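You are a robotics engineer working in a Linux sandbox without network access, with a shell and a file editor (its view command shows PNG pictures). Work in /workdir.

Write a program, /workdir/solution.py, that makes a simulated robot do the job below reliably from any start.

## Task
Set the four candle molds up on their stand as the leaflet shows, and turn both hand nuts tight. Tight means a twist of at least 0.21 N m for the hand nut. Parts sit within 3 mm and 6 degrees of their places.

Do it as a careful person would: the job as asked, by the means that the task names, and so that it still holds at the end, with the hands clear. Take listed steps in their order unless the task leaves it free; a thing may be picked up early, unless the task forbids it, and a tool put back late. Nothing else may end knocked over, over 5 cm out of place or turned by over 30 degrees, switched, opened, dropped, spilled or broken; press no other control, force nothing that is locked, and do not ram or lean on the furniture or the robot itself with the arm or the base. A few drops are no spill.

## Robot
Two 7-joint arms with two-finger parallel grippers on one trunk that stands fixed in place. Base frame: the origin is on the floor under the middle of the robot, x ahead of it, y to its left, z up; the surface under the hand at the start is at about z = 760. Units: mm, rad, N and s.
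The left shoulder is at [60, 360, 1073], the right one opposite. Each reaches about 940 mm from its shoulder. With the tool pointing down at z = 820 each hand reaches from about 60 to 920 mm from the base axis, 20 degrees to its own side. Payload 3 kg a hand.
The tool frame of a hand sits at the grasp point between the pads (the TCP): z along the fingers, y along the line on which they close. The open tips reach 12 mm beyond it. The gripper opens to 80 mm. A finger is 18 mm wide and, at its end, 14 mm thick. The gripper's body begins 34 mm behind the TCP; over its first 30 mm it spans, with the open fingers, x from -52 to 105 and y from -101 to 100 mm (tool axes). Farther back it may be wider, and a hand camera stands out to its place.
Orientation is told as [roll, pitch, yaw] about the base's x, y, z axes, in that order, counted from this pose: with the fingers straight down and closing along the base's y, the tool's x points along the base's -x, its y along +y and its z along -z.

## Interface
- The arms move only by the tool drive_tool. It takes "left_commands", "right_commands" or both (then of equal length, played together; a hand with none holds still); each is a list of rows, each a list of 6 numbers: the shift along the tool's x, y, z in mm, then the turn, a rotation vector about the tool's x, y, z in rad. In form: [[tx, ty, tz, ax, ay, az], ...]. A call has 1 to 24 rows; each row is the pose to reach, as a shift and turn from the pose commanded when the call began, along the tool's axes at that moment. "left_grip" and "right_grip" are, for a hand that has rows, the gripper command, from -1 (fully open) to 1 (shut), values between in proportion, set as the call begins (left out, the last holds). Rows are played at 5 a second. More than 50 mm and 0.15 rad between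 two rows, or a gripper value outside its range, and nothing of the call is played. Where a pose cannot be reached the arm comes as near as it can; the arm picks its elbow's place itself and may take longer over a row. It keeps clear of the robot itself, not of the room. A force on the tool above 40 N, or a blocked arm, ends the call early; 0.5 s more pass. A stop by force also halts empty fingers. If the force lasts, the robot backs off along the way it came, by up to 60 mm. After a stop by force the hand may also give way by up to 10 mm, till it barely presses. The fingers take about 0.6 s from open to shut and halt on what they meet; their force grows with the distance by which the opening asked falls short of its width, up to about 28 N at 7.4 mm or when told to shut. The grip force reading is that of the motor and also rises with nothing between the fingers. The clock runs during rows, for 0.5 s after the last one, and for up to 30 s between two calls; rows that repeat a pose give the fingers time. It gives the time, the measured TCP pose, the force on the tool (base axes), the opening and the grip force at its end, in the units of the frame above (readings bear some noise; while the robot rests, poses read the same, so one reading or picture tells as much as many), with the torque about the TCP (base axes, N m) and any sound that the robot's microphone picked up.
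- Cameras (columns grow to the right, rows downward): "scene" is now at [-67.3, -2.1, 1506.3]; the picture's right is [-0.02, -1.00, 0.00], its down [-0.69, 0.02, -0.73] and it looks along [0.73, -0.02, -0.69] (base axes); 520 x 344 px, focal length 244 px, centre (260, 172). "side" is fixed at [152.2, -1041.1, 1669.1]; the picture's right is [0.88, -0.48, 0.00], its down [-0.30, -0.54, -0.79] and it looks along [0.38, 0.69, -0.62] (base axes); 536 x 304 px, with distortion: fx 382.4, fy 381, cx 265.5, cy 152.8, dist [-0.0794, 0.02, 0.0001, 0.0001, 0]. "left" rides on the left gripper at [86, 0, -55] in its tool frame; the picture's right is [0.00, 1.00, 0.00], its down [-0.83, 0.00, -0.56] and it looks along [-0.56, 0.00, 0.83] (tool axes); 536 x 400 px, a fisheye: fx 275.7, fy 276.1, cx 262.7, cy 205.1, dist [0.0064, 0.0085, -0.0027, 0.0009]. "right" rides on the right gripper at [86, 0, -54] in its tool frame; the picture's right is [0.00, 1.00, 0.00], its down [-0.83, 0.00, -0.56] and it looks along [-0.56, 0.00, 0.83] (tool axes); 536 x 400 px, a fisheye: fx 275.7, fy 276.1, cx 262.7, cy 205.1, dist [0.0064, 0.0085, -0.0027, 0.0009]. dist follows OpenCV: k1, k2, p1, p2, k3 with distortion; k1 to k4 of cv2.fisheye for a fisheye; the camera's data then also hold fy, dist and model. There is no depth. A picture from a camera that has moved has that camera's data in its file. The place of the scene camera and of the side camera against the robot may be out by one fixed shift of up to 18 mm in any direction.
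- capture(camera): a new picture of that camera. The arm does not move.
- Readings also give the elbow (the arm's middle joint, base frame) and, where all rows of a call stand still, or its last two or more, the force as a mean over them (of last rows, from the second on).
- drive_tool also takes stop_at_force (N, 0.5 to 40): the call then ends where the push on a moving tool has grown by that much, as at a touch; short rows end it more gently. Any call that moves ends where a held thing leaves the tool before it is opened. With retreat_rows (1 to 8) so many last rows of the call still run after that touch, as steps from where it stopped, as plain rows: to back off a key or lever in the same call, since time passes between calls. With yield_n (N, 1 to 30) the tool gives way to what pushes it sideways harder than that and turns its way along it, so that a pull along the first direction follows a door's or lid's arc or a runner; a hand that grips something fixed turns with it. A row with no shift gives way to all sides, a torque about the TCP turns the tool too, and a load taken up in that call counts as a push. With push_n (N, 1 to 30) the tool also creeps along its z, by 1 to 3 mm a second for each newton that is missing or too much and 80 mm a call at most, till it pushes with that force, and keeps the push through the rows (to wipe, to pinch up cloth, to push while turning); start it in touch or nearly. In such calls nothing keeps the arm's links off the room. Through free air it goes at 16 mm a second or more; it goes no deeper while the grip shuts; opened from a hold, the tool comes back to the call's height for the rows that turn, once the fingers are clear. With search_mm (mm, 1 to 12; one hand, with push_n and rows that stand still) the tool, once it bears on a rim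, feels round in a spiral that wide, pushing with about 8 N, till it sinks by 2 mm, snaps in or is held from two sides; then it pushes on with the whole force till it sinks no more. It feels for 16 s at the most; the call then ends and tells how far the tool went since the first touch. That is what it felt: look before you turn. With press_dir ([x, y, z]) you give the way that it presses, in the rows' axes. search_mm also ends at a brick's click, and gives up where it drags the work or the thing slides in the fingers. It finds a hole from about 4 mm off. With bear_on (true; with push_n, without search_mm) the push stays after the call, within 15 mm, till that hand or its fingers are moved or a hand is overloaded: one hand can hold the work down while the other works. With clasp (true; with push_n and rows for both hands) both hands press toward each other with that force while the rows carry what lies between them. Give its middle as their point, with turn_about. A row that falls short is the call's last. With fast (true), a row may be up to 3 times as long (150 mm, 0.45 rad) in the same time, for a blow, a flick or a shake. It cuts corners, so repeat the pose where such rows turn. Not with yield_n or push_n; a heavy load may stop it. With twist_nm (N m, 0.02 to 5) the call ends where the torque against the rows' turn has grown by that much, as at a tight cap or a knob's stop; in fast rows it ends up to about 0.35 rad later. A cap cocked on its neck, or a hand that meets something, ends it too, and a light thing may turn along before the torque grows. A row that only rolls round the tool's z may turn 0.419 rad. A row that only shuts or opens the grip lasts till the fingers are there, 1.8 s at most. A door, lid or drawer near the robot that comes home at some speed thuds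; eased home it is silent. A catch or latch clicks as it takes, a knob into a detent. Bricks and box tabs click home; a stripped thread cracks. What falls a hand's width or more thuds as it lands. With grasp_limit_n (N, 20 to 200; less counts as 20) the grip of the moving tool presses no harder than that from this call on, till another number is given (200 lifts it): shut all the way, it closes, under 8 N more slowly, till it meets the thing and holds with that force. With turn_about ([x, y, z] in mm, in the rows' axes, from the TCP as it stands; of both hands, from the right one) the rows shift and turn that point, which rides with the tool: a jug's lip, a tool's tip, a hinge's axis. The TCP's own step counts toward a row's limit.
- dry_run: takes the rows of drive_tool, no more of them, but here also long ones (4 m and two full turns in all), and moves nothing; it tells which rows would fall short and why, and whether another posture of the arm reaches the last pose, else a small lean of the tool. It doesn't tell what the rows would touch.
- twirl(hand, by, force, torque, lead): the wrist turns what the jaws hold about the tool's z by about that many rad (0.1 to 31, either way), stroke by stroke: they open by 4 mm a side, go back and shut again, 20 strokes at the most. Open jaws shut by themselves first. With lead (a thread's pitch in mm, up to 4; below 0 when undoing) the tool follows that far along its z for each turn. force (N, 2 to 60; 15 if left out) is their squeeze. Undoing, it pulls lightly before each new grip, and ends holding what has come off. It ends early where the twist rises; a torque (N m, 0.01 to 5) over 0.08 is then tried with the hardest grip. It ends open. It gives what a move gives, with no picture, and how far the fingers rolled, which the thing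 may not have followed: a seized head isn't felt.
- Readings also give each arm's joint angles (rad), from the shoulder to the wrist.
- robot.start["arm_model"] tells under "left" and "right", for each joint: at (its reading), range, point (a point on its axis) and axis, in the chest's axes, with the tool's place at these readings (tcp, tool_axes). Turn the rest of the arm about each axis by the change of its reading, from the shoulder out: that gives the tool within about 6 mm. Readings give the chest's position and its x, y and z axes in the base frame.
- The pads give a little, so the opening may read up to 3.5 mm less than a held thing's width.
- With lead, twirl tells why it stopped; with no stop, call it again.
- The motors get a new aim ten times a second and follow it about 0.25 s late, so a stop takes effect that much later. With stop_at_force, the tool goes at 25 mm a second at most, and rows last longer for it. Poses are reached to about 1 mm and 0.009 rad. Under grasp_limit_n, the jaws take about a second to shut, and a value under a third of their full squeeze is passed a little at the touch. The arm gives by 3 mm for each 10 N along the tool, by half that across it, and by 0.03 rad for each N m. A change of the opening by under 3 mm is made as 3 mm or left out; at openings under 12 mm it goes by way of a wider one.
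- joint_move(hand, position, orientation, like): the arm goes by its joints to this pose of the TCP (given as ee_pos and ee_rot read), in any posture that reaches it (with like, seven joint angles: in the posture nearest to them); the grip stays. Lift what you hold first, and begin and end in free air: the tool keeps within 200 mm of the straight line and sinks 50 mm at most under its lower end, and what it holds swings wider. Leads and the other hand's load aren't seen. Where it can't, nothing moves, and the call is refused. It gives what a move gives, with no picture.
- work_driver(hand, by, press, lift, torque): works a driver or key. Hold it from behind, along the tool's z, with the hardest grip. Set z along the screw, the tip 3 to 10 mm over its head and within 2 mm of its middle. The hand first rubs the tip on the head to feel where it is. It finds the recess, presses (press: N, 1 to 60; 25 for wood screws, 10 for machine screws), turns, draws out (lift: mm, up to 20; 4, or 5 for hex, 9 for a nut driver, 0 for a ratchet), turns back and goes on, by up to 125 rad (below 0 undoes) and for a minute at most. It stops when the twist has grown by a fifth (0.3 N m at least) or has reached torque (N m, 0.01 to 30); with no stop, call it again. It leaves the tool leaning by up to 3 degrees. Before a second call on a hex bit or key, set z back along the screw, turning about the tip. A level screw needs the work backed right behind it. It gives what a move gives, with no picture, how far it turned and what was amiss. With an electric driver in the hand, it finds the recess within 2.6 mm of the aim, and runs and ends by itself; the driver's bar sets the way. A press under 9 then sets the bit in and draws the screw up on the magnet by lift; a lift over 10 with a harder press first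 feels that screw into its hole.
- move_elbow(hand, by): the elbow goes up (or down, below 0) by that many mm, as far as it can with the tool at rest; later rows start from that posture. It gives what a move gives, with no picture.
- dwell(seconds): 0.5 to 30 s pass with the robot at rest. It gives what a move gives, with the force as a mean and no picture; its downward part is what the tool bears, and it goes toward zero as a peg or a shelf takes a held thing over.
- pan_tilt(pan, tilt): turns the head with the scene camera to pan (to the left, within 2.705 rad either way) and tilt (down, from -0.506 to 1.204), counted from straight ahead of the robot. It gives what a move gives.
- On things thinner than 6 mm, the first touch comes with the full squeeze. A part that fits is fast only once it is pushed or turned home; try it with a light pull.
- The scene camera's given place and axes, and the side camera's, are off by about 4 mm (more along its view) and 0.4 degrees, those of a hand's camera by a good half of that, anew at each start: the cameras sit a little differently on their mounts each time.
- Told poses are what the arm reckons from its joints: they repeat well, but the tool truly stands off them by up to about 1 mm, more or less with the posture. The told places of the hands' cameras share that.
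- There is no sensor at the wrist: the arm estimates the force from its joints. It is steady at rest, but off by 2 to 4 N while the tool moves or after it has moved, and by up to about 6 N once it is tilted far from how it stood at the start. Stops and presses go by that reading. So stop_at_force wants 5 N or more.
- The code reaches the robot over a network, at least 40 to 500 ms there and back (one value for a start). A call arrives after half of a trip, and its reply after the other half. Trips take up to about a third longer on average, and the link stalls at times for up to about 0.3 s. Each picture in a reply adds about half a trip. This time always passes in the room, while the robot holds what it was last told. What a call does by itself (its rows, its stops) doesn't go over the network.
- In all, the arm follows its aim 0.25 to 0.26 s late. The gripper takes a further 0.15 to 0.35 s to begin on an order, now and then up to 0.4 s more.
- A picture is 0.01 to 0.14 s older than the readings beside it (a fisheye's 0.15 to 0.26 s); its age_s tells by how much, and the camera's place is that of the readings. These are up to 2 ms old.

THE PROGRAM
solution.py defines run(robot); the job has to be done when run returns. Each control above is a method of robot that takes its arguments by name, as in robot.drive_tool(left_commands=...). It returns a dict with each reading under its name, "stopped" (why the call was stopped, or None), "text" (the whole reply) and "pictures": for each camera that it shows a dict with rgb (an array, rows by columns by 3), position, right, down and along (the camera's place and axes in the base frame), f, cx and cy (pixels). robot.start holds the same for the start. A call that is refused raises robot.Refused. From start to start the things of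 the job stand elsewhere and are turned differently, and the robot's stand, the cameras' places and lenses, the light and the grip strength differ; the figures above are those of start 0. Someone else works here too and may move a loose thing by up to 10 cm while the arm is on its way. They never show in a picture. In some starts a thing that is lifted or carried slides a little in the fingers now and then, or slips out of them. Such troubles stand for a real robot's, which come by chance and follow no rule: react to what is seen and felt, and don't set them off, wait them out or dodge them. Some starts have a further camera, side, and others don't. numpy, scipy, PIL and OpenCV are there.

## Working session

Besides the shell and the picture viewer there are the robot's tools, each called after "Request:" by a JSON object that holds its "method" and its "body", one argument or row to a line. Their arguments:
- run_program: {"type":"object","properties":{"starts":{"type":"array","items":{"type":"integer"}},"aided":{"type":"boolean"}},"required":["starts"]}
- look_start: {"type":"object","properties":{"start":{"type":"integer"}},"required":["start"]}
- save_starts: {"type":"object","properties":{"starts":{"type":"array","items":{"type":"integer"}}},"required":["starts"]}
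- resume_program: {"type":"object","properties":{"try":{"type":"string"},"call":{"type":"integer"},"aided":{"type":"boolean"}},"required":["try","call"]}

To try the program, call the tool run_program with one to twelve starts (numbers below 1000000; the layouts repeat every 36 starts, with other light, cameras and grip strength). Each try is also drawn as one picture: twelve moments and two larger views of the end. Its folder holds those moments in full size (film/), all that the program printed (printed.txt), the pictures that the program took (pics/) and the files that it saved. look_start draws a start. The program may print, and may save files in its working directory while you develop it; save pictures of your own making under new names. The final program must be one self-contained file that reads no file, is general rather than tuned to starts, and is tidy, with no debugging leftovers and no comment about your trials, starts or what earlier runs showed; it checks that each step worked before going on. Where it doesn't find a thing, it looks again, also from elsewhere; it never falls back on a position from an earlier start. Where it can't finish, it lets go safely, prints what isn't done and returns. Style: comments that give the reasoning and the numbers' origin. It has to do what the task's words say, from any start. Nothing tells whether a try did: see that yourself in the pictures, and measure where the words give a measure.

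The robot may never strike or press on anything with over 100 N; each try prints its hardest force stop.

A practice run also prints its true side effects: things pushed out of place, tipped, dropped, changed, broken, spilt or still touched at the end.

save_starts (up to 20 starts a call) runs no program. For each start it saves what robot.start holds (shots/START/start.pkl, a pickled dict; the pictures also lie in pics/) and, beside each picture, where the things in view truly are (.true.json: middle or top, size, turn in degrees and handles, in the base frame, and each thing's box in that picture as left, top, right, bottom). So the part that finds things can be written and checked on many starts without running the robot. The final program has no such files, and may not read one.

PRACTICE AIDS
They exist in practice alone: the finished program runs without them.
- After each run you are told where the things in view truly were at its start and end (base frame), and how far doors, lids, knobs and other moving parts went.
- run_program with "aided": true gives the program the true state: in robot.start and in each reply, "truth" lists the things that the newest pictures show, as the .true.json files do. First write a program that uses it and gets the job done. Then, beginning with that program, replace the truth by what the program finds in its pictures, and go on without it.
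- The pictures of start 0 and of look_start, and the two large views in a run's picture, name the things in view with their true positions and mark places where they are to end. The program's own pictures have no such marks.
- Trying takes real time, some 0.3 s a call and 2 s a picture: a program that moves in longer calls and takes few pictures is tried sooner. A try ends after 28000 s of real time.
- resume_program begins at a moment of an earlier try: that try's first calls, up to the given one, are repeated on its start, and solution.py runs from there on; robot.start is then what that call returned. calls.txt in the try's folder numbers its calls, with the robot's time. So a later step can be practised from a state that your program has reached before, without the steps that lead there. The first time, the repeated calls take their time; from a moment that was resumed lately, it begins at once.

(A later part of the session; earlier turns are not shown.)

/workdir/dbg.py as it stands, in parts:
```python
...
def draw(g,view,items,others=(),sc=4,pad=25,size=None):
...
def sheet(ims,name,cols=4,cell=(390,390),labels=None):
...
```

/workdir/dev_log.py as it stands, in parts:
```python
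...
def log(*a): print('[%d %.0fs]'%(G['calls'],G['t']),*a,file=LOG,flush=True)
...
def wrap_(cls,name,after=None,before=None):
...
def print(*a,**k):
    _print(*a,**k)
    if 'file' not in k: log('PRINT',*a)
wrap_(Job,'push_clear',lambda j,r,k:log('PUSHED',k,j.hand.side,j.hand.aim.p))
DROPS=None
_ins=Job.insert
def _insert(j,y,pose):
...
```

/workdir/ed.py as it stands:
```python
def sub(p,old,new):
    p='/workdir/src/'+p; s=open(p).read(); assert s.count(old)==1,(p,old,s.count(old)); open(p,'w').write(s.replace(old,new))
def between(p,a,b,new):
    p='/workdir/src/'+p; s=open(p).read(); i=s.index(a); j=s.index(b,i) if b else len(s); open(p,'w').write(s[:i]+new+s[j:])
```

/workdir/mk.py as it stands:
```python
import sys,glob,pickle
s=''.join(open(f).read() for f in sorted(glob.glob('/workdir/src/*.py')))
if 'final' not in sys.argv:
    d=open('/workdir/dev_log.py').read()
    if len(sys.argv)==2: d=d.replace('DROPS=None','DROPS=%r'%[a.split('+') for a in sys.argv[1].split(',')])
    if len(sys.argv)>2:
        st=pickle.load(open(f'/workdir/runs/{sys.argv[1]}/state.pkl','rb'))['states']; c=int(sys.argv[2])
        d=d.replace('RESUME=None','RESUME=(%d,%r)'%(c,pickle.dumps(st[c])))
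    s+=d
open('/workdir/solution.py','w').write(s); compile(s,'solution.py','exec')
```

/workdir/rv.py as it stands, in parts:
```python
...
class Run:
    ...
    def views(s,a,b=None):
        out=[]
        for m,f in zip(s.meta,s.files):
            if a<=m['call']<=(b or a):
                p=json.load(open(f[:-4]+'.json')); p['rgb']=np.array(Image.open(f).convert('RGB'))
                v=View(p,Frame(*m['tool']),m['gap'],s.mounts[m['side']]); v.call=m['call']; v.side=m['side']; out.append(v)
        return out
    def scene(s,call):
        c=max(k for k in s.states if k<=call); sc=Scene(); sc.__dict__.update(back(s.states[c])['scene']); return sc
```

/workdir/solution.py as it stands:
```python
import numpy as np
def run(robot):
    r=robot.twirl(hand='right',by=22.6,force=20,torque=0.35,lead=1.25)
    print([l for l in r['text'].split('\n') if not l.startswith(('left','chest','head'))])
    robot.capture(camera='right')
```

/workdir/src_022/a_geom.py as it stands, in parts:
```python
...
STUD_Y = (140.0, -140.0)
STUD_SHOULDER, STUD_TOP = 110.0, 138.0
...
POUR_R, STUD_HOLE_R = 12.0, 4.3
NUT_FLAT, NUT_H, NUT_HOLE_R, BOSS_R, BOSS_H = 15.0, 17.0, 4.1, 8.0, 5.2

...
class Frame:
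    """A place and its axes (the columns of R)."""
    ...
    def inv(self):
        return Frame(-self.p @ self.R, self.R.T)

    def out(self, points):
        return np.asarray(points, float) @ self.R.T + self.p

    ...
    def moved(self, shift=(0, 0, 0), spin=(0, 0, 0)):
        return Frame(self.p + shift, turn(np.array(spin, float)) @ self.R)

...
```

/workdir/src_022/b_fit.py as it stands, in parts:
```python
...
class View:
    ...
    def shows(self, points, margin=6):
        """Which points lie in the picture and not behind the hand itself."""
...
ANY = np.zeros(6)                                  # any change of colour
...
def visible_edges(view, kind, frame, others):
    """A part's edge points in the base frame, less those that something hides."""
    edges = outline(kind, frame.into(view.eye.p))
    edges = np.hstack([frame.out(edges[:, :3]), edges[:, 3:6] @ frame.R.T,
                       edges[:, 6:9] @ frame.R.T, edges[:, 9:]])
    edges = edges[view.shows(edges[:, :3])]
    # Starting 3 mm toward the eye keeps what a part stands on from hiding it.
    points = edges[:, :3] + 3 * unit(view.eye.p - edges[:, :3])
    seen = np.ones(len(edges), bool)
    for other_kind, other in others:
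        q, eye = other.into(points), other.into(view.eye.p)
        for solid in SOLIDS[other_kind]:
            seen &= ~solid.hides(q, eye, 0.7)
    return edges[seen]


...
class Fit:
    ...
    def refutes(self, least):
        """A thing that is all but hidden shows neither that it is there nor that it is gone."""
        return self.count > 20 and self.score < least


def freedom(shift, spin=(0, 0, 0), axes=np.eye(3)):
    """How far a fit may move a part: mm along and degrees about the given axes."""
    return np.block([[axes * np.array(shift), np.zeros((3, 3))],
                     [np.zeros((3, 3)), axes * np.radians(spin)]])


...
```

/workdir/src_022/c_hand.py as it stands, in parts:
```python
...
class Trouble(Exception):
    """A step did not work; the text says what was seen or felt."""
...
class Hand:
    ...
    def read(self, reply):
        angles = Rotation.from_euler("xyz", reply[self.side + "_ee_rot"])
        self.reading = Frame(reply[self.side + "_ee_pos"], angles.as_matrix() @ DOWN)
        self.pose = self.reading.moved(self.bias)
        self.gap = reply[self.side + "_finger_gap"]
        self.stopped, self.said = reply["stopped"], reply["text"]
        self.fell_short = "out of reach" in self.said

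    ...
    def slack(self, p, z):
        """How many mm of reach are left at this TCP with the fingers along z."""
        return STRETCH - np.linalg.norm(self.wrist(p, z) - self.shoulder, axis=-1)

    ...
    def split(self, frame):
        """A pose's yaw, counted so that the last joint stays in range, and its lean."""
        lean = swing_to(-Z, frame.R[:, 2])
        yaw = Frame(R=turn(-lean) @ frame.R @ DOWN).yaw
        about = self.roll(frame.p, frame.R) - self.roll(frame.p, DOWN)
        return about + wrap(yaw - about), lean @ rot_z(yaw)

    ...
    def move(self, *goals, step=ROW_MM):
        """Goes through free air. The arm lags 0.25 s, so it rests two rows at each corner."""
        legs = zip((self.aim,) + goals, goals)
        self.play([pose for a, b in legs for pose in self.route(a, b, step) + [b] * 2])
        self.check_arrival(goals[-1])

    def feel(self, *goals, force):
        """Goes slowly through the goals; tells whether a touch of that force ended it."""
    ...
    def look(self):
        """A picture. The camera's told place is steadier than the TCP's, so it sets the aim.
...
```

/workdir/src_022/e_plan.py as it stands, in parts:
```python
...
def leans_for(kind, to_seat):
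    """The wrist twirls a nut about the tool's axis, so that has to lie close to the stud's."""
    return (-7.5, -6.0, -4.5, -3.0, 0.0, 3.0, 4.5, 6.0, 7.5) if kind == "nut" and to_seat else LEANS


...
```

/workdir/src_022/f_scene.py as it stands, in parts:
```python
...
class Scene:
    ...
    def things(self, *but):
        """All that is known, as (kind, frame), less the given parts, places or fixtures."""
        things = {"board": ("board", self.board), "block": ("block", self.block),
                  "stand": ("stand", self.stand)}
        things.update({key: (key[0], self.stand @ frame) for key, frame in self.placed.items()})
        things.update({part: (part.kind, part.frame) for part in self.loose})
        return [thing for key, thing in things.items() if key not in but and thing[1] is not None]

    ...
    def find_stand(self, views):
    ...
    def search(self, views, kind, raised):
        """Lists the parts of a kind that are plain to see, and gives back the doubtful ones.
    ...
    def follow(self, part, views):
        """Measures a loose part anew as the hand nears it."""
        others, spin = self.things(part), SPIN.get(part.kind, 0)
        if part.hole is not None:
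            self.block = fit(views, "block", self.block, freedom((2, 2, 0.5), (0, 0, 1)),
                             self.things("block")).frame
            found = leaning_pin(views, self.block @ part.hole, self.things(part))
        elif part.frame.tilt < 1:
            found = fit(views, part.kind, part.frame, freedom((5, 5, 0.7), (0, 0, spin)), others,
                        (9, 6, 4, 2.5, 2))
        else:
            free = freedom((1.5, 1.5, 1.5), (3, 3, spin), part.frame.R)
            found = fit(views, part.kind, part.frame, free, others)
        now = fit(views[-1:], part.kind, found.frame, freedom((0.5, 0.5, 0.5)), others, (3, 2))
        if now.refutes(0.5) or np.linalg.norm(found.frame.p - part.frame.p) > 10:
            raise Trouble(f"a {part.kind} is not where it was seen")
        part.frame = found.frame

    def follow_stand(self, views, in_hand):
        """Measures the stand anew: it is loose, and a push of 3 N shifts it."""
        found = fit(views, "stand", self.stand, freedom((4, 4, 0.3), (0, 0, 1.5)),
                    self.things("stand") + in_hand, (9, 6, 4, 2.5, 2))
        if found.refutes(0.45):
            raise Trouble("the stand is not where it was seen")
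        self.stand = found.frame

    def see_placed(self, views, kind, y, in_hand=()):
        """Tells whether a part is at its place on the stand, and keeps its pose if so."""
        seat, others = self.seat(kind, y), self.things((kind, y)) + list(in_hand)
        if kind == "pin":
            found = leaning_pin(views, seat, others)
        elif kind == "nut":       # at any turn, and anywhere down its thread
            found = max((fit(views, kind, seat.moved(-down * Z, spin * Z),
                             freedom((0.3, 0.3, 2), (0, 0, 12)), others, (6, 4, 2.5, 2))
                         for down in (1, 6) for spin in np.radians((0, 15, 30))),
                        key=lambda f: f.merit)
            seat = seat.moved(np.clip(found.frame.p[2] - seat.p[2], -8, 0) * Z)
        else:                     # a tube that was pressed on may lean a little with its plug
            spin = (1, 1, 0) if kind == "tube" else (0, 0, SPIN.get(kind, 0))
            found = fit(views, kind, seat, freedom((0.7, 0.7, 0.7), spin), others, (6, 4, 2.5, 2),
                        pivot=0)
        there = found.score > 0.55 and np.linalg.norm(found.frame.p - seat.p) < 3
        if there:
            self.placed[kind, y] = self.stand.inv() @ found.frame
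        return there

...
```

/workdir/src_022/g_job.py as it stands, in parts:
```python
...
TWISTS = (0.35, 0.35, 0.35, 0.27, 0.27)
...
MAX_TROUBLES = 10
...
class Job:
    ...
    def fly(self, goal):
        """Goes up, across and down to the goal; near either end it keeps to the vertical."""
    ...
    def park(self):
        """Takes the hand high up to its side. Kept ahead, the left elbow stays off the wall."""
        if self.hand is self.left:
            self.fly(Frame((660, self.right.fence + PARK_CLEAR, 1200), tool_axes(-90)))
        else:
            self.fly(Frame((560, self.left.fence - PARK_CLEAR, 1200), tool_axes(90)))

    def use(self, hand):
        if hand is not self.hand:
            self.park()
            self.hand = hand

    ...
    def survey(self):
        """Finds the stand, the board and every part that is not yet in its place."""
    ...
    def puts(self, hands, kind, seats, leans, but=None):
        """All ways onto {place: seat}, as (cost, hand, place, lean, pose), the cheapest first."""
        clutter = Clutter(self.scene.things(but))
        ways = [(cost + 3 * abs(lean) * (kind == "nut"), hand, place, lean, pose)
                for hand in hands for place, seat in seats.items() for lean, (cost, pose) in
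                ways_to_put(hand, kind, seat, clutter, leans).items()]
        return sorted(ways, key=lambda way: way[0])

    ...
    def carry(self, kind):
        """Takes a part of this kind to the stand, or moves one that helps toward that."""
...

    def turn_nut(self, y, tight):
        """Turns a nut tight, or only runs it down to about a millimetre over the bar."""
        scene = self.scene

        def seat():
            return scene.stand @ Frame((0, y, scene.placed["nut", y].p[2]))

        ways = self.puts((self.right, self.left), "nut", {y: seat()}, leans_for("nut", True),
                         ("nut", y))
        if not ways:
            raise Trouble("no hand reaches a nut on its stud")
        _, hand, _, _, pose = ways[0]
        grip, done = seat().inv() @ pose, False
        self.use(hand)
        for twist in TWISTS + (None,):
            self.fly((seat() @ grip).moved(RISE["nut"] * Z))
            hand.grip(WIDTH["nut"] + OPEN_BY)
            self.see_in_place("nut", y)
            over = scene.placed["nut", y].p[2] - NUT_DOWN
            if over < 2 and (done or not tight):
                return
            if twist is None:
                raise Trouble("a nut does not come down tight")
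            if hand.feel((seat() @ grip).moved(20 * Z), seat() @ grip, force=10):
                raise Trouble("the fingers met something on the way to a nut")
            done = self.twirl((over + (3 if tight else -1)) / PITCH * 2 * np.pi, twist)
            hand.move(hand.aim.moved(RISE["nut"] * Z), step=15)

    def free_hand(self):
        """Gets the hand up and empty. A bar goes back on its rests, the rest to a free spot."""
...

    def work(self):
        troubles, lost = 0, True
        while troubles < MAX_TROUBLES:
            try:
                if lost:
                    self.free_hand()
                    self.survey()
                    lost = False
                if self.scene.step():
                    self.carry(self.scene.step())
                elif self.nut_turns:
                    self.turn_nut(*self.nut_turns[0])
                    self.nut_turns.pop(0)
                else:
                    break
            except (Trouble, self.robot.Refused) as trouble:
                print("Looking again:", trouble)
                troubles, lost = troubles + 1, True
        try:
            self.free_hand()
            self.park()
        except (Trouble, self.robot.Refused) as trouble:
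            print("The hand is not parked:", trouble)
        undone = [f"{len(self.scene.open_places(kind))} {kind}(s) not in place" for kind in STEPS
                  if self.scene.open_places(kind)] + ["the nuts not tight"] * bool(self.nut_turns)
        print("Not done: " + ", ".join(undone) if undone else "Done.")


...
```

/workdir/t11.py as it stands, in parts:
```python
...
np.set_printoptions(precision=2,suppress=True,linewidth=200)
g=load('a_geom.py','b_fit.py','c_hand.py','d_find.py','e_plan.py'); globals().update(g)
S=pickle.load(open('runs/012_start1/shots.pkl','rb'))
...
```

```bash
cd /workdir && python3 - <<'EOF'
import re,glob,collections,numpy as np
S=collections.defaultdict(list)
for f in sorted(glob.glob('runs/02[12]_*/log.txt')):
    n=0; kind=None; tilt=0
    for l in open(f):
        if 'MOVE' in l and 'turn' not in l: n=0; kind=l.split('MOVE')[1].split()[0]
        m=re.search(r'follow (\w+) \[.*?\] ([\d.]+)/(\d+).*tilt ([\d.]+)/',l)
        if m and 'FAIL' not in l:
            if int(m[3])>20: S[m[1],'tipped' if float(m[4])>10 else 'up',n].append(float(m[2]))
            n+=1
        if 'FAIL follow a' in l: print(f[5:17],l.split(']')[0],kind,'stage',n,re.search(r"'%s': '(.*?)'"%kind,l)[1])
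for k in sorted(S): v=np.sort(S[k]); print(k,len(v),v[:6],np.median(v))
EOF
grep -B8 -A8 "is not seen in its place" runs/022_start145/log.txt | cut -c1-200; grep -B12 -A3 "plug is not in the fingers" runs/022_start171/log.txt | cut -c1-200
```

```text
021_start129 [78 179s plug stage 1 0.12/105
021_start134 [118 277s plug stage 1 0.10/94
021_start137 [43 120s plug stage 1 0.03/123
022_start145 [433 814s nut stage 2 0.35/96
022_start145 [476 925s nut stage 2 0.36/96
022_start145 [519 1035s nut stage 2 0.30/92
022_start145 [563 1146s nut stage 2 0.34/96
022_start145 [606 1258s nut stage 2 0.29/92
022_start145 [650 1372s nut stage 2 0.33/96
022_start145 [693 1481s nut stage 2 0.34/96
022_start151 [435 865s nut stage 1 0.03/80
022_start161 [320 777s tube stage 0 0.33/131
022_start161 [429 1058s nut stage 2 0.10/80
022_start166 [300 615s tube stage 1 0.47/127
022_start168 [34 85s plug stage 1 0.01/122
022_start171 [363 832s tube stage 1 0.48/128
('bar', 'up', 0) 23 [1. 1. 1. 1. 1. 1.] 1.0
('bar', 'up', 1) 23 [0.93 0.93 0.94 0.95 0.95 0.95] 0.97
('bar', 'up', 2) 23 [0.8  0.81 0.81 0.82 0.83 0.83] 0.86
('nut', 'tipped', 0) 12 [0.8  0.82 0.85 0.86 0.86 0.87] 0.875
('nut', 'tipped', 1) 12 [0.5  0.57 0.58 0.59 0.6  0.6 ] 0.6
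('nut', 'tipped', 2) 5 [0.68 0.73 0.76 0.8  0.97] 0.76
('nut', 'up', 0) 61 [0.72 0.86 0.91 0.93 0.93 0.94] 1.0
('nut', 'up', 1) 60 [0.85 0.86 0.86 0.89 0.9  0.93] 1.0
('nut', 'up', 2) 59 [0.66 0.69 0.69 0.76 0.79 0.84] 0.97
('pin', 'up', 0) 96 [0.77 0.78 0.79 0.79 0.79 0.81] 0.88
('pin', 'up', 1) 96 [0.72 0.76 0.76 0.76 0.76 0.76] 0.855
('pin', 'up', 2) 96 [0.72 0.72 0.73 0.74 0.74 0.74] 0.84
('plug', 'tipped', 0) 8 [0.86 0.9  0.93 0.96 0.97 0.99] 0.965
('plug', 'tipped', 1) 8 [0.79 0.83 0.87 0.89 0.89 0.91] 0.89
('plug', 'tipped', 2) 8 [0.68 0.85 0.86 0.88 0.88 0.89] 0.88
('plug', 'up', 0) 95 [0.88 0.89 0.89 0.89 0.89 0.9 ] 0.97
('plug', 'up', 1) 91 [0.87 0.89 0.92 0.92 0.92 0.93] 0.98
('plug', 'up', 2) 90 [0.85 0.86 0.87 0.88 0.9  0.9 ] 0.96
('tube', 'tipped', 0) 7 [0.73 0.74 0.76 0.77 0.77 0.81] 0.77
('tube', 'tipped', 1) 5 [0.5  0.52 0.59 0.91 0.99] 0.59
('tube', 'tipped', 2) 5 [0.57 0.58 0.58 0.93 0.98] 0.58
('tube', 'up', 0) 151 [0.75 0.76 0.77 0.78 0.78 0.78] 0.89
('tube', 'up', 1) 151 [0.73 0.74 0.74 0.74 0.76 0.77] 0.89
('tube', 'up', 2) 151 [0.66 0.66 0.66 0.68 0.69 0.71] 0.87
[40 91s]    load [ 0.1  0.4 28.4] 0.22/98 [ 798.6 -192.8  938.5] err [-1.4  0.2  2. ] tilt 0.2/0
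[40 91s]    stand [ 799.1 -159.7  773.2] -0.00 1.00/399
[42 94s]    stand [ 798.8 -159.2  773.5] -0.00 0.97/215
[43 96s]    feel 6 True off [0.6 0.2 9.1] gap 26.8 stopped in row 4 (right hand): the force on the tool changed
[44 97s]    feel 12 True off [ 0.4 -0.1 10.4] gap 26.8 stopped in row 3 (right hand): the force on the tool changed
[45 98s]    feel 18 True off [ 0.2 -0.4 11.1] gap 27.1 stopped in row 4 (right hand): the force on the tool changed
[48 101s]    stand [ 799.  -159.7  773.6] -0.03 1.00/275
[48 101s]    placed plug -32.0 False [0.8 1.1 1.5] 0.48/77 
[48 101s] PRINT Looking again: the plug is not seen in its place
[75 145s]    placed plug 96.0 False [ 1.  -0.6 -0.6] 0.31/203 
[75 145s]    placed plug 32.0 False [-0.6 -0.3 -2.3] 0.33/211 
[75 145s]    placed plug -32.0 True [0.7 0.6 0.7] 0.61/215 err [-1.4 -0.4 -1.7] tilt 0.0/10
[75 145s]    placed plug -96.0 False [-0.6 -0.1 -0.1] 0.36/214 
[75 145s] SURVEY board [ 739.4 -160.2  760.2] block [ 833.9 -402.6  773.7] pin(810,-428,838|2) pin(810,-373,838|2) pin(856,-428,838|3) pin(860,-373,838|2) tube(762,196,812|0) tube(787,45,812|0) tube(8
[75 145s] MOVE plug right [577.9 -39.6 784.3] -> 32.0 cost 2.0 yaw 80->60 lean -0
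[79 171s]    follow plug [577.4 -39.2 771.8] 0.94/103 err [-0.6  0.8  0.3] tilt 0.0/0
[81 174s]    follow plug [577.1 -39.4 772.8] 0.98/122 err [-0.9  0.6  1.3] tilt 0.0/0
[43 107s]    feel 6 True off [0.7 0.2 4.4] gap 24.6 stopped in row 6 (right hand): the force on the tool changed
[46 111s]    stand [ 799.6 -159.4  773.1] -0.04 0.99/276
[46 111s]    placed plug -32.0 True [0.4 0.5 0.4] 0.89/75 err [0.  1.1 1.6] tilt 0.0/0
[46 111s] MOVE plug right [626.2 176.4 785. ] -> 32.0 cost 2.8 yaw -150->120 lean -15
[50 126s]    follow plug [625.5 176.5 772.4] 0.98/94 err [-0.5  0.5  0.9] tilt 0.0/0
[52 128s]    follow plug [625.6 176.3 773.1] 0.97/117 err [-0.4  0.3  1.6] tilt 0.0/0
[53 132s]    feel 10 False off [-0.2 -0.   0.1] gap 41.6 
[54 132s]    follow plug [625.7 176.3 773.3] 0.97/117 err [-0.3  0.3  1.8] tilt 0.0/0
[57 139s]   stop drive_tool stopped in row 10 (right hand): the held thing left the tool; the commanded pose is now the measured one []
[57 139s]   SOUND heard: thud
[57 139s]   SOUND stopped in row 10 (right hand): the held thing left the tool; the commanded pose is now the measured one
[57 139s]   STUCK from [624.8 175.9 833. ] yaw -150 z [ 22.  13. -97.] roll 118 slack 69 at [675.9  87.4 969.2] yaw -176 z [ 26.   2. -97.] roll 96 slack 78 goals ['[624.8 175.9 968.5] yaw -150 z [ 22
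[57 139s] PRINT Looking again: the plug is not in the fingers (opening 0.0)
[85 194s]    placed plug 96.0 False [ 1.1 -0.5 -0.5] 0.46/194 
[85 194s]    placed plug 32.0 False [-0.5 -0.5 -2.9] 0.43/210 
[85 194s]    placed plug -96.0 False [-0.1  0.1 -0.1] 0.36/211 
```

```bash
cd /workdir && cat > t40.py <<'EOF'
from rv import *
ims=[];lab=[]
for name,c0,c1,kind in (('022_start166',296,300,'tube'),('022_start171',359,363,'tube'),('022_start161',316,320,'tube')):
    r=Run(name); sc=r.scene(c1); V=r.views(c0,c1); p=min((p for p in sc.loose if p.kind==kind),key=lambda p:-p.frame.tilt)
    print(name,[v.call for v in V],p.middle,p.frame.tilt)
    for v in V[-2:]:
        f=fit(V,kind,p.frame,freedom((1.5,1.5,1.5),(3,3,0),p.frame.R),sc.things(p))
        ims.append(draw(g,v,[(kind,f.frame)],sc.things(p))); lab.append('%s %d %.2f'%(name[4:],v.call,f.score))
r=Run('022_start145')
for v in r.views(36,48):
    ims.append(np.clip(v.rgb[::-1,::-1][60:330,130:400],0,255).astype(np.uint8).copy()); lab.append('145 %d'%v.call)
sheet(ims,'v/t40.png',labels=lab,cell=(330,330),cols=5)
EOF
python3 t40.py; grep -A12 "MOVE tube" runs/022_start161/log.txt | awk -F'[][ ]' '$2>=305 && $2<=322' | cut -c1-200; sed -n '/^\[3[0-9] /p' runs/022_start145/log.txt | cut -c1-200; grep "placed plug -32" runs/022_start145/log.txt | cut -c1-200
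```

```text
022_start166 [298, 300] [877.3 118.7 792.6] 92.12104403184081
022_start171 [361, 363] [799.5 262.4 780.1] 91.20996193325159
022_start161 [316, 320] [898.1 164.1 791.5] 90.54966598001681
[307 746s]    load [-30.    0.2  75.1] 0.46/119 [796.8  34.5 938.2] err [-0.2  0.5  1.2] tilt 0.0/0
[307 746s]    stand [800.1 -59.8 772.9] -0.11 0.99/224
[307 746s]    placed plug 96.0 True [-0.3 -0.6 -0.1] 1.00/48 err [-0.   0.6  0.7] tilt 0.0/0
[310 756s]    feel 8 False off [0.5 0.1 0.1] gap 35.8 
[311 756s]    stand [799.7 -59.5 772.9] -0.10 0.98/132
[311 756s]    placed plug 96.0 True [-0.2 -0.4  0. ] 1.00/15 err [-0.4  1.2  0.9] tilt 0.0/0
[312 758s]    feel 6 True off [ 0.4 -0.1  6.9] gap 35.8 stopped in row 7 (left hand): the force on the tool changed 
[313 760s]    feel 12 True off [ 1.5 -0.8  9.4] gap 35.8 stopped in row 5 (left hand): the force on the tool changed 
[316 764s] MOVE tube left [898.1 164.1 791.5] -> [692.3 143.1 851. ] cost 45.3 yaw -81->-130 lean -68
[320 777s]   FAIL follow a tube is not where it was seen {'stand': '0.99/163', 'plug': '1.00/15', 'tube': '0.33/131', 'pin': '0.36/200', 'bar': '0.96/978', 'nut': '0.88/251', 'block': '1.00/272', 'boa
[320 777s] PRINT Looking again: a tube is not where it was seen
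[32 79s]    follow plug [600.3  63.7 772. ] 0.94/103 err [-0.7  0.7  0.5] tilt 0.0/0
[34 82s]    follow plug [600.1  63.3 773.8] 0.99/122 err [-0.9  0.3  2.3] tilt 0.0/0
[35 84s]    feel 10 False off [-0.3  0.3  0.4] gap 42.0 
[36 84s]    follow plug [599.9  63.2 773.8] 0.97/114 err [-1.1  0.2  2.3] tilt 0.0/0
[28 47s]    placed plug -32.0 False [-0.6  0.  -2.2] 0.41/197 
[48 101s]    placed plug -32.0 False [0.8 1.1 1.5] 0.48/77 
[75 145s]    placed plug -32.0 True [0.7 0.6 0.7] 0.61/215 err [-1.4 -0.4 -1.7] tilt 0.0/10
[142 279s]    placed plug -32.0 True [ 0.1 -0.1  0. ] 0.79/67 err [-1.5 -1.3 -1.8] tilt 0.0/10
[144 282s]    placed plug -32.0 True [0.2 0.  0.2] 0.78/59 err [-1.8 -0.6 -1.5] tilt 0.0/10
[254 466s]    placed plug -32.0 True [ 0.2 -0.   0. ] 1.00/17 err [-0.5  1.3  1.6] tilt 0.0/0
[258 474s]    placed plug -32.0 True [ 0.2 -0.4  0. ] 1.00/9 err [-0.9  0.6  1.5] tilt 0.0/0
```

View /workdir/v/t40.png

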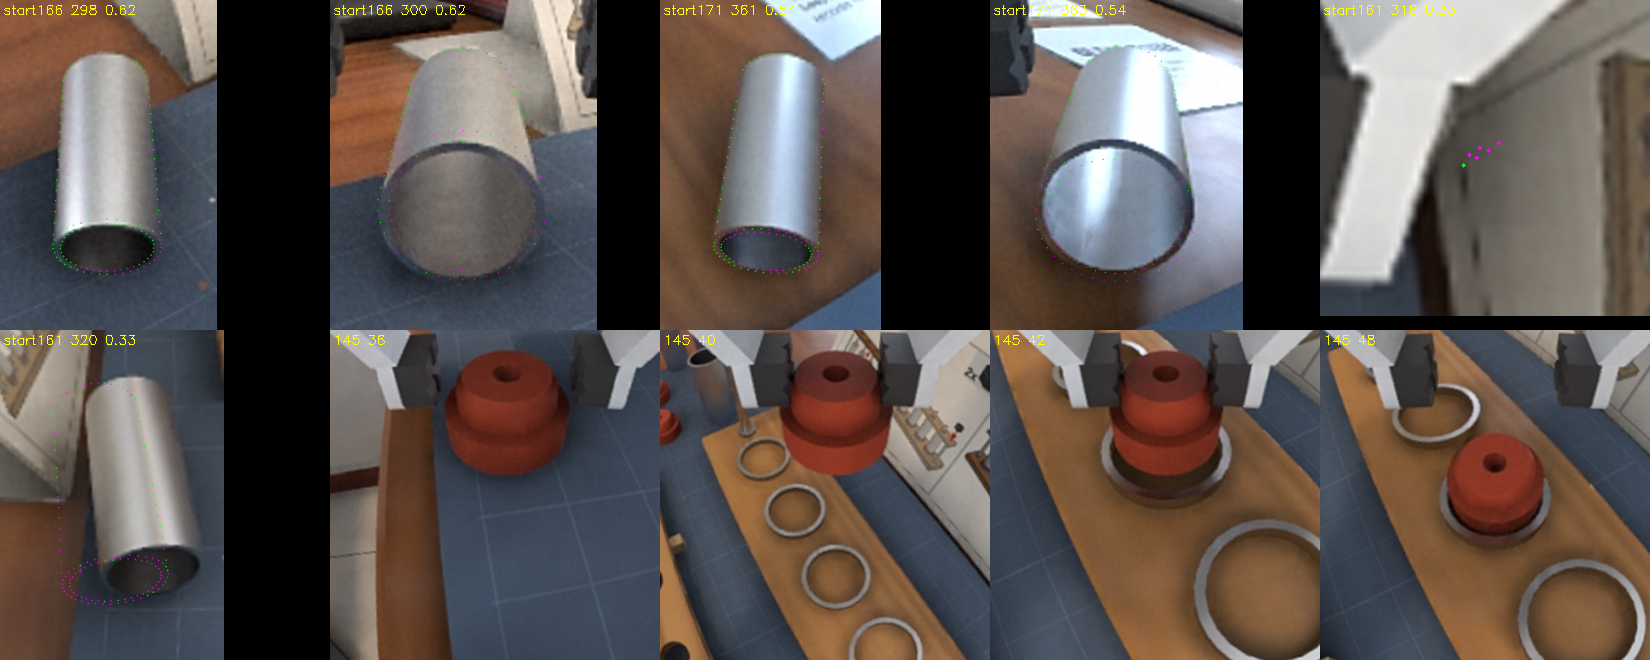

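```bash
cd /workdir && python3 - <<'EOF'
import re,glob,collections,numpy as np
S=collections.defaultdict(list)
for f in sorted(glob.glob('runs/02[12]_*/log.txt')):
    kind=None
    for l in open(f):
        if 'MOVE' in l: kind=l.split('MOVE')[1].split()[0]
        if 'Looking again' in l: kind='survey'
        m=re.search(r'placed (\w+) (\S+) (True|False) \[.*?\] ([\d.]+)/(\d+)',l)
        if m and m[1] in('plug','tube','bar') and (kind in (m[1],'survey',None)):
            S[m[1],'survey' if kind in('survey',None) else 'after',m[3]].append(float(m[4]))
for k in sorted(S): v=np.sort(S[k]); print(k,len(v),v[:8] if k[2]=='True' else v[::-1][:8],np.median(v))
EOF
grep -h "feel 18" runs/02[12]_*/log.txt | wc -l; python3 - <<'EOF'
import re,glob,collections,numpy as np
S=collections.defaultdict(list)
for f in sorted(glob.glob('/workdir/runs/02[12]_*/log.txt')):
    kind=None; cur=None
    for l in open(f):
        if 'MOVE' in l: kind=l.split('MOVE')[1].split()[0]
        m=re.search(r'feel (6|12|18) (\w+) off \[(.*?)\]',l)
        if m:
            z=float(m[3].split()[2])
            if m[1]=='6': cur=[round(z-4,1)]; S[kind].append(cur)
            else: cur.append(round(12-z,1))
print('plug',sorted(S['plug'],reverse=True)[:24]); print('nut',sorted(S['nut'],reverse=True)[:12]); print('bar',sorted(S['bar'],reverse=True)[:6]); print('tube',sorted(S['tube'],reverse=True)[:14]);print('pin',sorted(S['pin'],reverse=True)[:10])
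EOF
```

```text
('bar', 'after', 'True') 23 [0.79 0.8  0.84 0.86 0.87 0.87 0.87 0.87] 0.88
('plug', 'after', 'False') 1 [0.48] 0.48
('plug', 'after', 'True') 95 [0.79 0.81 0.86 0.86 0.88 0.88 0.89 0.89] 0.95
('plug', 'survey', 'False') 113 [0.52 0.5  0.5  0.49 0.47 0.47 0.46 0.46] 0.37
('plug', 'survey', 'True') 1 [0.61] 0.61
('tube', 'after', 'False') 2 [0.79 0.57] 0.6799999999999999
('tube', 'after', 'True') 95 [0.55 0.68 0.7  0.71 0.73 0.73 0.77 0.78] 0.91
('tube', 'survey', 'False') 56 [0.85 0.85 0.37 0.36 0.36 0.36 0.34 0.34] 0.29
125
plug [[5.5, 0.2, 0.7], [5.1, 1.6, 0.9], [2.4, 2.1], [2.3, 0.1, 0.1], [1.9, 1.4], [1.6, 1.2], [1.6, 0.4, 0.1], [1.5, 0.5, 0.2], [1.4, 0.5, 0.5], [1.3, 0.2, 0.0], [1.3, 0.1, 0.3], [1.2, 0.7], [1.2, 0.4, 0.1], [1.2, 0.1, 0.0], [1.2, 0.1, 0.0], [1.1, 0.4], [1.1, 0.1, 0.1], [1.0, 0.2, 1.5], [1.0, 0.2, 0.1], [1.0, 0.2], [1.0, 0.1, 0.9], [1.0, 0.1, 0.4], [1.0, 0.1, 0.1], [1.0, 0.0, 0.2]]
nut [[7.4], [7.1], [7.1], [7.1], [6.8], [6.7], [6.6], [6.6], [6.5, 0.1, 6.7], [6.4, 6.6], [6.4, 6.3], [6.3, 6.7]]
bar [[24.2], [5.8, 0.0, 0.2], [3.1, 0.2, 0.1], [2.9, 0.0, 0.1], [2.8, 0.1, 0.1], [2.8, 0.0, 0.0]]
tube [[9.9, 4.8, 1.5], [7.6, 2.5, 1.9], [7.5, 3.4, 0.8], [7.0, 2.1, 2.0], [6.9, 4.8, 1.4], [6.8, 3.9, 1.6], [6.8, 3.0, 2.0], [6.6, 2.9, 1.8], [6.5, 2.5, 2.6], [6.4, 4.2, 0.2], [6.4, 4.1, 0.4], [6.3, 4.3, 1.1], [6.2, 4.8, 0.2], [6.1, 3.7, 1.6]]
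pin [[14.3, 0.9, 12.7], [3.3, 0.7, 0.9], [2.8, -0.2, 0.3], [2.1, 0.1, 1.5], [1.9, 0.1, 0.2], [1.5, 0.2, 0.2], [1.4, 0.3, 0.5], [1.4, 0.3, 0.2], [1.3, 0.1, 0.1], [1.2, 0.4]]
```

```bash
cd /workdir && python3 - <<'EOF'
from ed import *
sub('a_geom.py','15.0, 17.0, 4.1, 8.0, 5.2','15.0, 17.0, 4.1, 9.0, 5.2')
sub('b_fit.py','''    edges = edges[view.shows(edges[:, :3])]
''','''    edges = edges[view.shows(edges[:, :3])]
    if kind == "tube" and frame.tilt > 45:      # a lying one's end may be lit or in the shade
        edges[:, 9:] = ANY
''')
sub('f_scene.py','if now.refutes(0.5) or','if now.refutes(0.4) or')
sub('f_scene.py','''        there = found.score > 0.55 and np.linalg.norm(found.frame.p - seat.p) < 3
''','''        least = 0.7 if kind == "plug" else 0.55      # a cocked plug still shows half its outline
        there = found.score > least and np.linalg.norm(found.frame.p - seat.p) < 3
''')
between('g_job.py','    def turn_nut(self','        for twist in TWISTS','''    def ways_to_stud(self, y):
        return self.puts((self.right, self.left), "nut", {y: self.scene.seat("nut", y)},
                         leans_for("nut", True), ("nut", y))

    def draw_stand_near(self):
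        """Pulls the rack by its bar toward the robot, till upright hands about reach both studs.

        They stand at the end of the arms' reach, and a hard grip on a nut can shift the stand.
        """
        scene, hands = self.scene, (self.right, self.left)
        studs = scene.stand.out([(0, y, STUD_TOP + 10) for y in STUD_Y])
        short = -np.maximum(*(hand.slack(studs, -Z) for hand in hands)).min()
        ways = self.puts(hands, "bar", {0.0: scene.seat("bar", 0.0)}, LEANS, ("bar", 0.0))
        if short < 0 or not ways:
            raise Trouble("no hand reaches a stud")
        _, hand, _, _, pose = ways[0]
        grip = scene.stand.inv() @ pose
        self.use(hand)
        self.fly(pose.moved(RISE["bar"] * Z))
        hand.grip(WIDTH["bar"] + OPEN_BY)
        scene.follow_stand([hand.look()], [])
        pose = scene.stand @ grip
        if hand.feel(pose.moved(25 * Z), pose, force=10):
            raise Trouble("the fingers met something on the way to the bar")
        hand.grip(0)
        try:
            hand.feel(pose.moved(-short * X), force=15)
        finally:
            hand.grip(WIDTH["bar"] + OPEN_BY)
        hand.move(hand.aim.moved(RISE["bar"] * Z), step=15)
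        self.find_stand()

    def turn_nut(self, y, tight):
        """Turns a nut tight, or only runs it down to about a millimetre over the bar."""
        scene = self.scene

        def seat():
            return scene.stand @ Frame((0, y, scene.placed["nut", y].p[2]))

        ways = self.ways_to_stud(y)
        if not ways:
            raise Trouble("no hand reaches a nut on its stud")
        _, hand, _, _, pose = ways[0]
        grip, done = scene.seat("nut", y).inv() @ pose, False
        self.use(hand)
''')
between('g_job.py','    def work(self)','        try:\n            self.free_hand()\n            self.park()','''    def do_next(self):
        step = self.scene.step()
        if step in ("nut", None) and not all(self.ways_to_stud(y) for y in STUD_Y):
            self.draw_stand_near()
        if step:
            self.carry(step)
        else:
            self.turn_nut(*self.nut_turns[0])
            self.nut_turns.pop(0)

    def work(self):
        """After any trouble the hand is emptied and the whole desk is looked over anew."""
        troubles, lost = 0, True
        while self.nut_turns and troubles < MAX_TROUBLES:
            try:
                if lost:
                    self.free_hand()
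                    self.survey()
                    lost = False
                self.do_next()
            except (Trouble, self.robot.Refused) as trouble:
                print("Looking again:", trouble)
                troubles, lost = troubles + 1, True
''')
s=open('dev_log.py').read()
s=s.replace("DROPS=None\n","wrap_(Job,'draw_stand_near',lambda j,r:log('DRAWN',j.scene.stand.p,j.scene.stand.yaw),lambda j:log('DRAW',j.scene.stand.p,j.scene.stand.yaw))\nDROPS=None\n",1)
open('dev_log.py','w').write(s)
EOF
python3 t40.py; python3 mk.py 022_start151 544; grep -c . solution.py
```

```text
022_start166 [298, 300] [877.3 118.7 792.6] 92.12104403184081
022_start171 [361, 363] [799.5 262.4 780.1] 91.20996193325159
022_start161 [316, 320] [898.1 164.1 791.5] 90.54966598001681
1580
```

Request:
{"method": "resume_program", "body": {
  "try": "022_start151",
  "call": 544,
  "aided": true
}}

```text
start 151: the program ran to its end; ended at 1515 s after 34 calls; force stops 0; side effects: none; picture: runs/025_start151/film.png
truly, at the start (base frame, mm): mold plug middle [748.0, 58.0, 784.0], turned 93.0 degrees; wick pin middle [860.0, -373.0, 837.0], turned -90.0 degrees; mold tube middle [834.0, 65.0, 812.0], turned -19.0 degrees; mold plug middle [720.0, 130.0, 784.0], turned -90.0 degrees; wick pin middle [858.0, -428.0, 837.0], turned -90.0 degrees; mold tube middle [797.0, 126.0, 812.0], turned -71.0 degrees; mold plug middle [625.0, 164.0, 784.0], turned -4.0 degrees; wick pin middle [812.0, -373.0, 837.0], turned -90.0 degrees; mold tube middle [837.0, 192.0, 812.0], turned 95.0 degrees; mold plug middle [582.0, -63.0, 784.0], turned -131.0 degrees; wick pin middle [811.0, -428.0, 837.0], turned -90.0 degrees; mold tube middle [748.0, 191.0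, 812.0], turned -33.0 degrees; clamp bar middle [670.0, -160.0, 789.0], turned -90.0 degrees; hand nut middle [643.0, -376.0, 780.0], turned -142.0 degrees; hand nut middle [712.0, -485.0, 780.0], turned -54.0 degrees; blue project board middle [740.0, -160.0, 780.0], turned -90.0 degrees
truly, at the end (base frame, mm): mold plug middle [795.0, -56.0, 804.0], turned 123.0 degrees; wick pin middle [796.0, -57.0, 857.0], turned -105.0 degrees; mold tube middle [791.0, -184.0, 846.0], turned -121.0 degrees; mold plug middle [793.0, -119.0, 804.0], turned 171.0 degrees; wick pin middle [794.0, -121.0, 857.0], turned -99.0 degrees; mold tube middle [793.0, -119.0, 846.0], turned -83.0 degrees; mold plug middle [789.0, -247.0, 804.0], turned -167.0 degrees; wick pin middle [791.0, -186.0, 857.0], turned -72.0 degrees; mold tube middle [795.0, -56.0, 846.0], turned -155.0 degrees; mold plug middle [791.0, -184.0, 804.0], turned -138.0 degrees; wick pin middle [787.0, -247.0, 857.0], turned -63.0 degrees; mold tube middle [789.0, -247.0, 846.0], turned 30.0 degrees; clamp bar middle [791.0, -152.0, 891.0], turned -92.0 degrees; hand nut middle [787.0, -292.0, 904.0], turned 178.0 degrees; hand nut middle [795.0, -12.0, 904.0], turned 156.0 degrees; teal t-shirt middle [691.0, 489.0, 791.0], its own corners (two of the hem, then the upper outer ends) [[659.0, 478.0, 769.0], [685.0, 471.0, 761.0], [749.0, 403.0, 761.0], [664.0, 589.0, 762.0]], the middle of its top edge [735.0, 506.0, 762.0], 21% lying open
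Done.
```

```bash
cd /workdir && cut -c1-200 runs/025_start151/log.txt; python3 mk.py 022_start145 426
```

```text
[544 0s] DRAW [ 812.7 -152.5  773.2] -0.577603208524342
[548 1414s]    stand [ 812.7 -152.5  773.2] -0.58 0.00/0
[549 1418s]    feel 10 False off [ 0.2  0.2 -0.3] gap 60.0 
[552 1423s]    feel 15 True off [ 3.5 -0.2  2.4] gap 47.5 
[556 1431s] DRAWN [ 791.  -152.6  773.4] -0.690778172518357
[556 1431s] MOVE turn 140.0 True
[560 1444s]    stand [ 791.7 -152.4  773.2] -0.52 0.84/184
[560 1444s]    placed nut 140.0 True [ 0.3 -0.5 -6.4] 0.53/80 err [0.3 0.1 1.3] tilt 0.0/0
[561 1447s]    feel 10 False off [ 0.3 -0.7 -0.2] gap 41.5 
[562 1466s]   stop twirl the twist at the wrist rose to the torque asked for ['fingers rolled: 2.426', 'strokes: 3'] [794.2, -12.3, 917.4] [-0.24, 0.23, -0.06]
[566 1474s]    stand [ 791.5 -152.4  773.1] -1.36 0.86/170
[566 1474s]    placed nut 140.0 True [ 0.2 -0.3 -6.6] 0.79/80 err [ 0.1 -0.8  2. ] tilt 0.0/0
[566 1474s] MOVE turn -140.0 True
[570 1485s]    stand [ 792.4 -152.6  773.1] -1.43 0.97/160
[570 1485s]    placed nut -140.0 True [ 0.   0.2 -7.2] 0.91/80 err [ 1.9 -0.4  1.4] tilt 0.0/0
[571 1488s]    feel 10 False off [ 0.4  0.3 -0.4] gap 42.2 
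[572 1503s]   stop twirl the twist at the wrist rose to the torque asked for ['fingers rolled: 0.663', 'strokes: 2'] [788.0, -291.4, 913.9] [-0.03, -0.03, -0.14]
[576 1509s]    stand [ 792.2 -152.6  773.1] -1.43 0.94/179
[576 1509s]    placed nut -140.0 True [ 0.1  0.1 -7.3] 0.91/80 err [ 1.8 -0.4  1.3] tilt 0.0/0
[578 1514s] PRINT Done.
[578 1514s] END cpu 5 elbow 353.8 [('bar', 0.0), ('nut', -140.0), ('nut', 140.0), ('pin', -96.0), ('pin', -32.0), ('pin', 32.0), ('pin', 96.0), ('plug', -96.0), ('plug', -32.0), ('plug', 32.0), ('plug
```

Request:
{"method": "resume_program", "body": {
  "try": "022_start145",
  "call": 426,
  "aided": true
}}

```text
start 145: the program ran to its end; ended at 1529 s after 174 calls; force stops 0; side effects: none; picture: runs/026_start145/film.png
truly, at the start (base frame, mm): mold plug middle [720.0, 55.0, 784.0], turned -90.0 degrees; wick pin middle [860.0, -373.0, 837.0], turned -90.0 degrees; mold tube middle [872.0, 183.0, 812.0], turned 129.0 degrees; mold plug middle [720.0, 130.0, 784.0], turned -90.0 degrees; wick pin middle [858.0, -428.0, 837.0], turned -90.0 degrees; mold tube middle [788.0, 45.0, 812.0], turned -11.0 degrees; mold plug middle [578.0, -40.0, 784.0], turned -146.0 degrees; wick pin middle [812.0, -373.0, 837.0], turned -90.0 degrees; mold tube middle [806.0, 119.0, 812.0], turned -64.0 degrees; mold plug middle [601.0, 63.0, 784.0], turned 160.0 degrees; wick pin middle [811.0, -428.0, 837.0], turned -90.0 degrees; mold tube middle [763.0, 197.0, 812.0], turned 36.0 degrees; clamp bar middle [670.0, -160.0, 789.0], turned -90.0 degrees; hand nut middle [649.0, -369.0, 780.0], turned -82.0 degrees; hand nut middle [712.0, -503.0, 780.0], turned -41.0 degrees; teal t-shirt middle [691.0, 489.0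, 791.0], its own corners (two of the hem, then the upper outer ends) [[659.0, 478.0, 769.0], [685.0, 471.0, 761.0], [749.0, 403.0, 761.0], [664.0, 589.0, 762.0]], the middle of its top edge [735.0, 506.0, 762.0], 21% lying open
truly, at the end (base frame, mm): mold plug middle [798.0, -255.0, 804.0], turned -130.0 degrees; wick pin middle [798.0, -64.0, 857.0], turned -88.0 degrees; mold tube middle [796.0, -63.0, 846.0], turned -180.0 degrees; mold plug middle [796.0, -63.0, 804.0], turned -70.0 degrees; wick pin middle [797.0, -130.0, 857.0], turned -98.0 degrees; mold tube middle [798.0, -255.0, 846.0], turned -61.0 degrees; mold plug middle [797.0, -128.0, 804.0], turned -164.0 degrees; wick pin middle [798.0, -195.0, 857.0], turned -70.0 degrees; mold tube middle [798.0, -128.0, 846.0], turned -83.0 degrees; mold plug middle [798.0, -193.0, 804.0], turned 143.0 degrees; wick pin middle [797.0, -253.0, 857.0], turned -64.0 degrees; mold tube middle [798.0, -192.0, 846.0], turned 6.0 degrees; clamp bar middle [797.0, -160.0, 891.0], turned -89.0 degrees; hand nut middle [799.0, -300.0, 904.0], turned -143.0 degrees; hand nut middle [794.0, -20.0, 905.0], turned 56.0 degrees; teal t-shirt middle [691.0, 489.0, 791.0], its own corners (two of the hem, then the upper outer ends) [[659.0, 478.0, 769.0], [685.0, 471.0, 761.0], [749.0, 403.0, 761.0], [664.0, 589.0, 762.0]], the middle of its top edge [735.0, 506.0, 762.0], 21% lying open
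Looking again: the nut does not stand where it was set down
Looking again: no nut was found that a hand can take to the stand
Done.
```

```bash
cd /workdir; cut -c1-220 runs/026_start145/log.txt | head -90
```

```text
[426 0s] MOVE nut right [ 713.7 -281.   781.7] -> [618.2  13.8 793.3] cost 202.1 yaw -115->40 lean 120
[429 806s]    follow nut [ 713.7 -281.4  789.7] 1.00/92 err [-0.1 -0.4  1.2] tilt 179.1/180
[431 809s]    follow nut [ 713.6 -281.8  789.2] 0.85/92 err [-0.2 -0.8  0.7] tilt 178.6/180
[432 812s]    feel 10 False off [-0.   0.4 -0. ] gap 41.8 
[433 812s]    follow nut [ 713.6 -281.9  789.9] 0.65/96 err [-0.3 -1.1  1.4] tilt 178.7/180
[438 826s]    feel 5 True off [-1.  -0.6  5.3] gap 28.4 stopped in row 7 (right hand): the force on the tool changed
[441 829s] PRINT Looking again: the nut does not stand where it was set down
[468 872s]    placed nut 140.0 False [ 0.1 -0.2 -2.9] 0.29/225 
[477 917s]  inspect nut [629.5  23.4 787. ] 92 False 0.85/284
[477 917s] SURVEY board [ 739.4 -160.2  760.2] block [ 834.  -402.5  773.7] nut(629,23,788|90) missing {}
[477 917s] MOVE none nut
[481 935s]    feel 8 False off [-0.4  0.1  0.7] gap 0.0 
[482 940s]    feel 8 False off [ 0.  -0.5  0.6] gap 0.0 
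[483 941s] PUSHED nut left [605.2   3.7 829.3]
[483 941s] PRINT Looking again: no nut was found that a hand can take to the stand
[511 989s]    placed nut 140.0 False [ 0.1 -0.1 -2.2] 0.27/226 
[520 1037s]  inspect nut [584.8 -13.6 786.3] 92 False 0.88/277
[520 1037s] SURVEY board [ 739.4 -160.2  760.2] block [ 834.  -402.5  773.7] nut(584,-13,788|90) missing {}
[520 1037s] MOVE nut left [584.5 -13.9 788.5] -> [679.1  60.6 792.4] cost 90.0 yaw 38->-60 lean 38
[525 1058s]    follow nut [579.1 -18.8 788.7] 0.83/86 err [0.8 0.5 1.4] tilt 92.4/90
[527 1060s]    follow nut [578.8 -18.5 787. ] 0.80/64 err [ 0.4  0.9 -0.4] tilt 92.4/90
[528 1063s]    feel 10 False off [-0.1  0.3  0.5] gap 41.8 
[529 1063s]    follow nut [579.2 -18.4 785.8] 0.62/96 err [ 0.8  0.9 -1.2] tilt 90.2/90
[534 1076s]    feel 5 True off [-0.2 -0.5  3. ] gap 29.3 stopped in row 7 (left hand): the force on the tool changed 
[537 1078s] MOVE nut right [678.3  61.2 782.5] -> 140.0 cost 2.6 yaw 118->-140 lean -6
[541 1090s]    follow nut [676.4  62.2 773.7] 1.00/80 err [-0.6  0.2  2.2] tilt 0.0/0
[543 1092s]    follow nut [676.1  62.5 773. ] 1.00/80 err [-0.9  0.5  1.5] tilt 0.0/0
[544 1095s]    feel 10 False off [ 0.5 -0.2  0.3] gap 42.0 
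[545 1095s]    follow nut [676.   62.4 773.1] 1.00/80 err [-1.   0.4  1.6] tilt 0.0/0
[549 1103s]    load [-2.3  0.4 19. ] 0.16/58 [798.9 -19.  940.3] err [-1.2 -1.   1.8] tilt 0.5/1
[549 1103s]    stand [ 798.7 -160.2  773.9] 0.08 0.89/172
[551 1105s]    stand [ 799.  -160.   773.8] 0.11 0.86/172
[552 1107s]    feel 6 True off [-0.6 -0.5  4. ] gap 29.0 stopped in row 6 (right hand): the force on the tool changed
[555 1110s]    stand [ 798.9 -160.2  773.7] 0.13 0.91/160
[555 1110s]    placed nut 140.0 True [-0.1 -0.2  0.1] 0.93/80 err [-0.6 -0.3  1.3] tilt 0.0/0
[555 1110s] MOVE turn 140.0 False
[558 1113s]    stand [ 798.8 -159.9  773.6] 0.14 0.89/165
[558 1113s]    placed nut 140.0 True [-0.1 -0.3  0.2] 0.93/80 err [-0.7 -0.1  1.3] tilt 0.0/0
[559 1116s]    feel 10 False off [ 0.4  0.5 -0.2] gap 42.0 
[560 1184s]   stop twirl None ['fingers rolled: 20.769', 'strokes: 7'] [795.1, -19.7, 919.9] [0.09, 0.13, -0.17]
[561 1245s]   stop twirl None ['fingers rolled: 12.881', 'strokes: 6'] [793.8, -20.5, 917.7] [0.12, -0.07, -0.11]
[565 1252s]    stand [ 796.3 -160.   773.5] 1.10 0.95/126
[565 1252s]    placed nut 140.0 True [ 0.   0.  -6.3] 0.75/80 err [-0.4 -0.   1.7] tilt 0.0/0
[565 1252s] MOVE turn -140.0 True
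[569 1261s]    stand [ 796.2 -159.4  773.4] 1.09 0.90/181
[569 1261s]    placed nut -140.0 True [-0.   0.4  0.3] 0.91/80 err [-1.2  1.   1.2] tilt 0.0/0
[570 1264s]    feel 10 False off [ 0.2 -0.3  0.1] gap 41.6 
[571 1331s]   stop twirl None ['fingers rolled: 18.5', 'strokes: 7'] [800.0, -299.6, 919.0] [0.08, -0.06, -0.09]
[572 1394s]   stop twirl None ['fingers rolled: 15.708', 'strokes: 6'] [799.1, -300.2, 916.6] [0.04, -0.08, -0.26]
[573 1431s]   stop twirl the twist at the wrist rose to the torque asked for ['fingers rolled: 4.451', 'strokes: 4'] [798.7, -300.1, 915.6] [0.19, -0.05, -0.19]
[577 1437s]    stand [ 795.9 -159.5  773.4] 0.98 0.87/181
[577 1437s]    placed nut -140.0 True [-0.1  0.2 -7.3] 0.91/80 err [-0.8  0.8  1.6] tilt 0.0/0
[577 1437s] MOVE turn 140.0 True
[581 1446s]    stand [ 796.2 -160.   773.3] 1.01 0.91/174
[581 1446s]    placed nut 140.0 True [-0.  -0.1 -6.1] 0.81/80 err [-0.3 -0.1  1.7] tilt 0.0/0
[582 1449s]    feel 10 False off [-0.7 -0.5  0. ] gap 42.2 
[583 1481s]   stop twirl the twist at the wrist rose to the torque asked for ['fingers rolled: 5.55', 'strokes: 4'] [793.7, -21.2, 916.9] [0.11, 0.16, -0.17]
[588 1491s]    stand [ 795.9 -160.   773.2] 0.99 0.88/164
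[588 1491s]    placed nut 140.0 True [ 0.1 -0.1 -6.5] 0.79/80 err [-0.4 -0.1  1.3] tilt 0.0/0
[588 1491s] MOVE turn -140.0 True
[592 1501s]    stand [ 796.  -159.5  773.3] 0.98 0.86/179
[592 1501s]    placed nut -140.0 True [-0.1  0.3 -7.2] 0.94/80 err [-0.7  0.8  1.5] tilt 0.0/0
[593 1504s]    feel 10 False off [-0.1 -0.1 -0.4] gap 42.2 
[594 1519s]   stop twirl the twist at the wrist rose to the torque asked for ['fingers rolled: 0.838', 'strokes: 2'] [799.1, -300.4, 914.1] [0.08, 0.12, 0.05]
[598 1524s]    stand [ 795.9 -159.4  773.3] 0.96 0.87/181
[598 1524s]    placed nut -140.0 True [-0.   0.3 -7.2] 0.94/80 err [-0.8  1.   1.5] tilt 0.0/0
[600 1530s] PRINT Done.
[600 1530s] END cpu 85 elbow 348.1 [('bar', 0.0), ('nut', -140.0), ('nut', 140.0), ('pin', -96.0), ('pin', -32.0), ('pin', 32.0), ('pin', 96.0), ('plug', -96.0), ('plug', -32.0), ('plug', 32.0), ('plug', 96.0), ('tube', 
```

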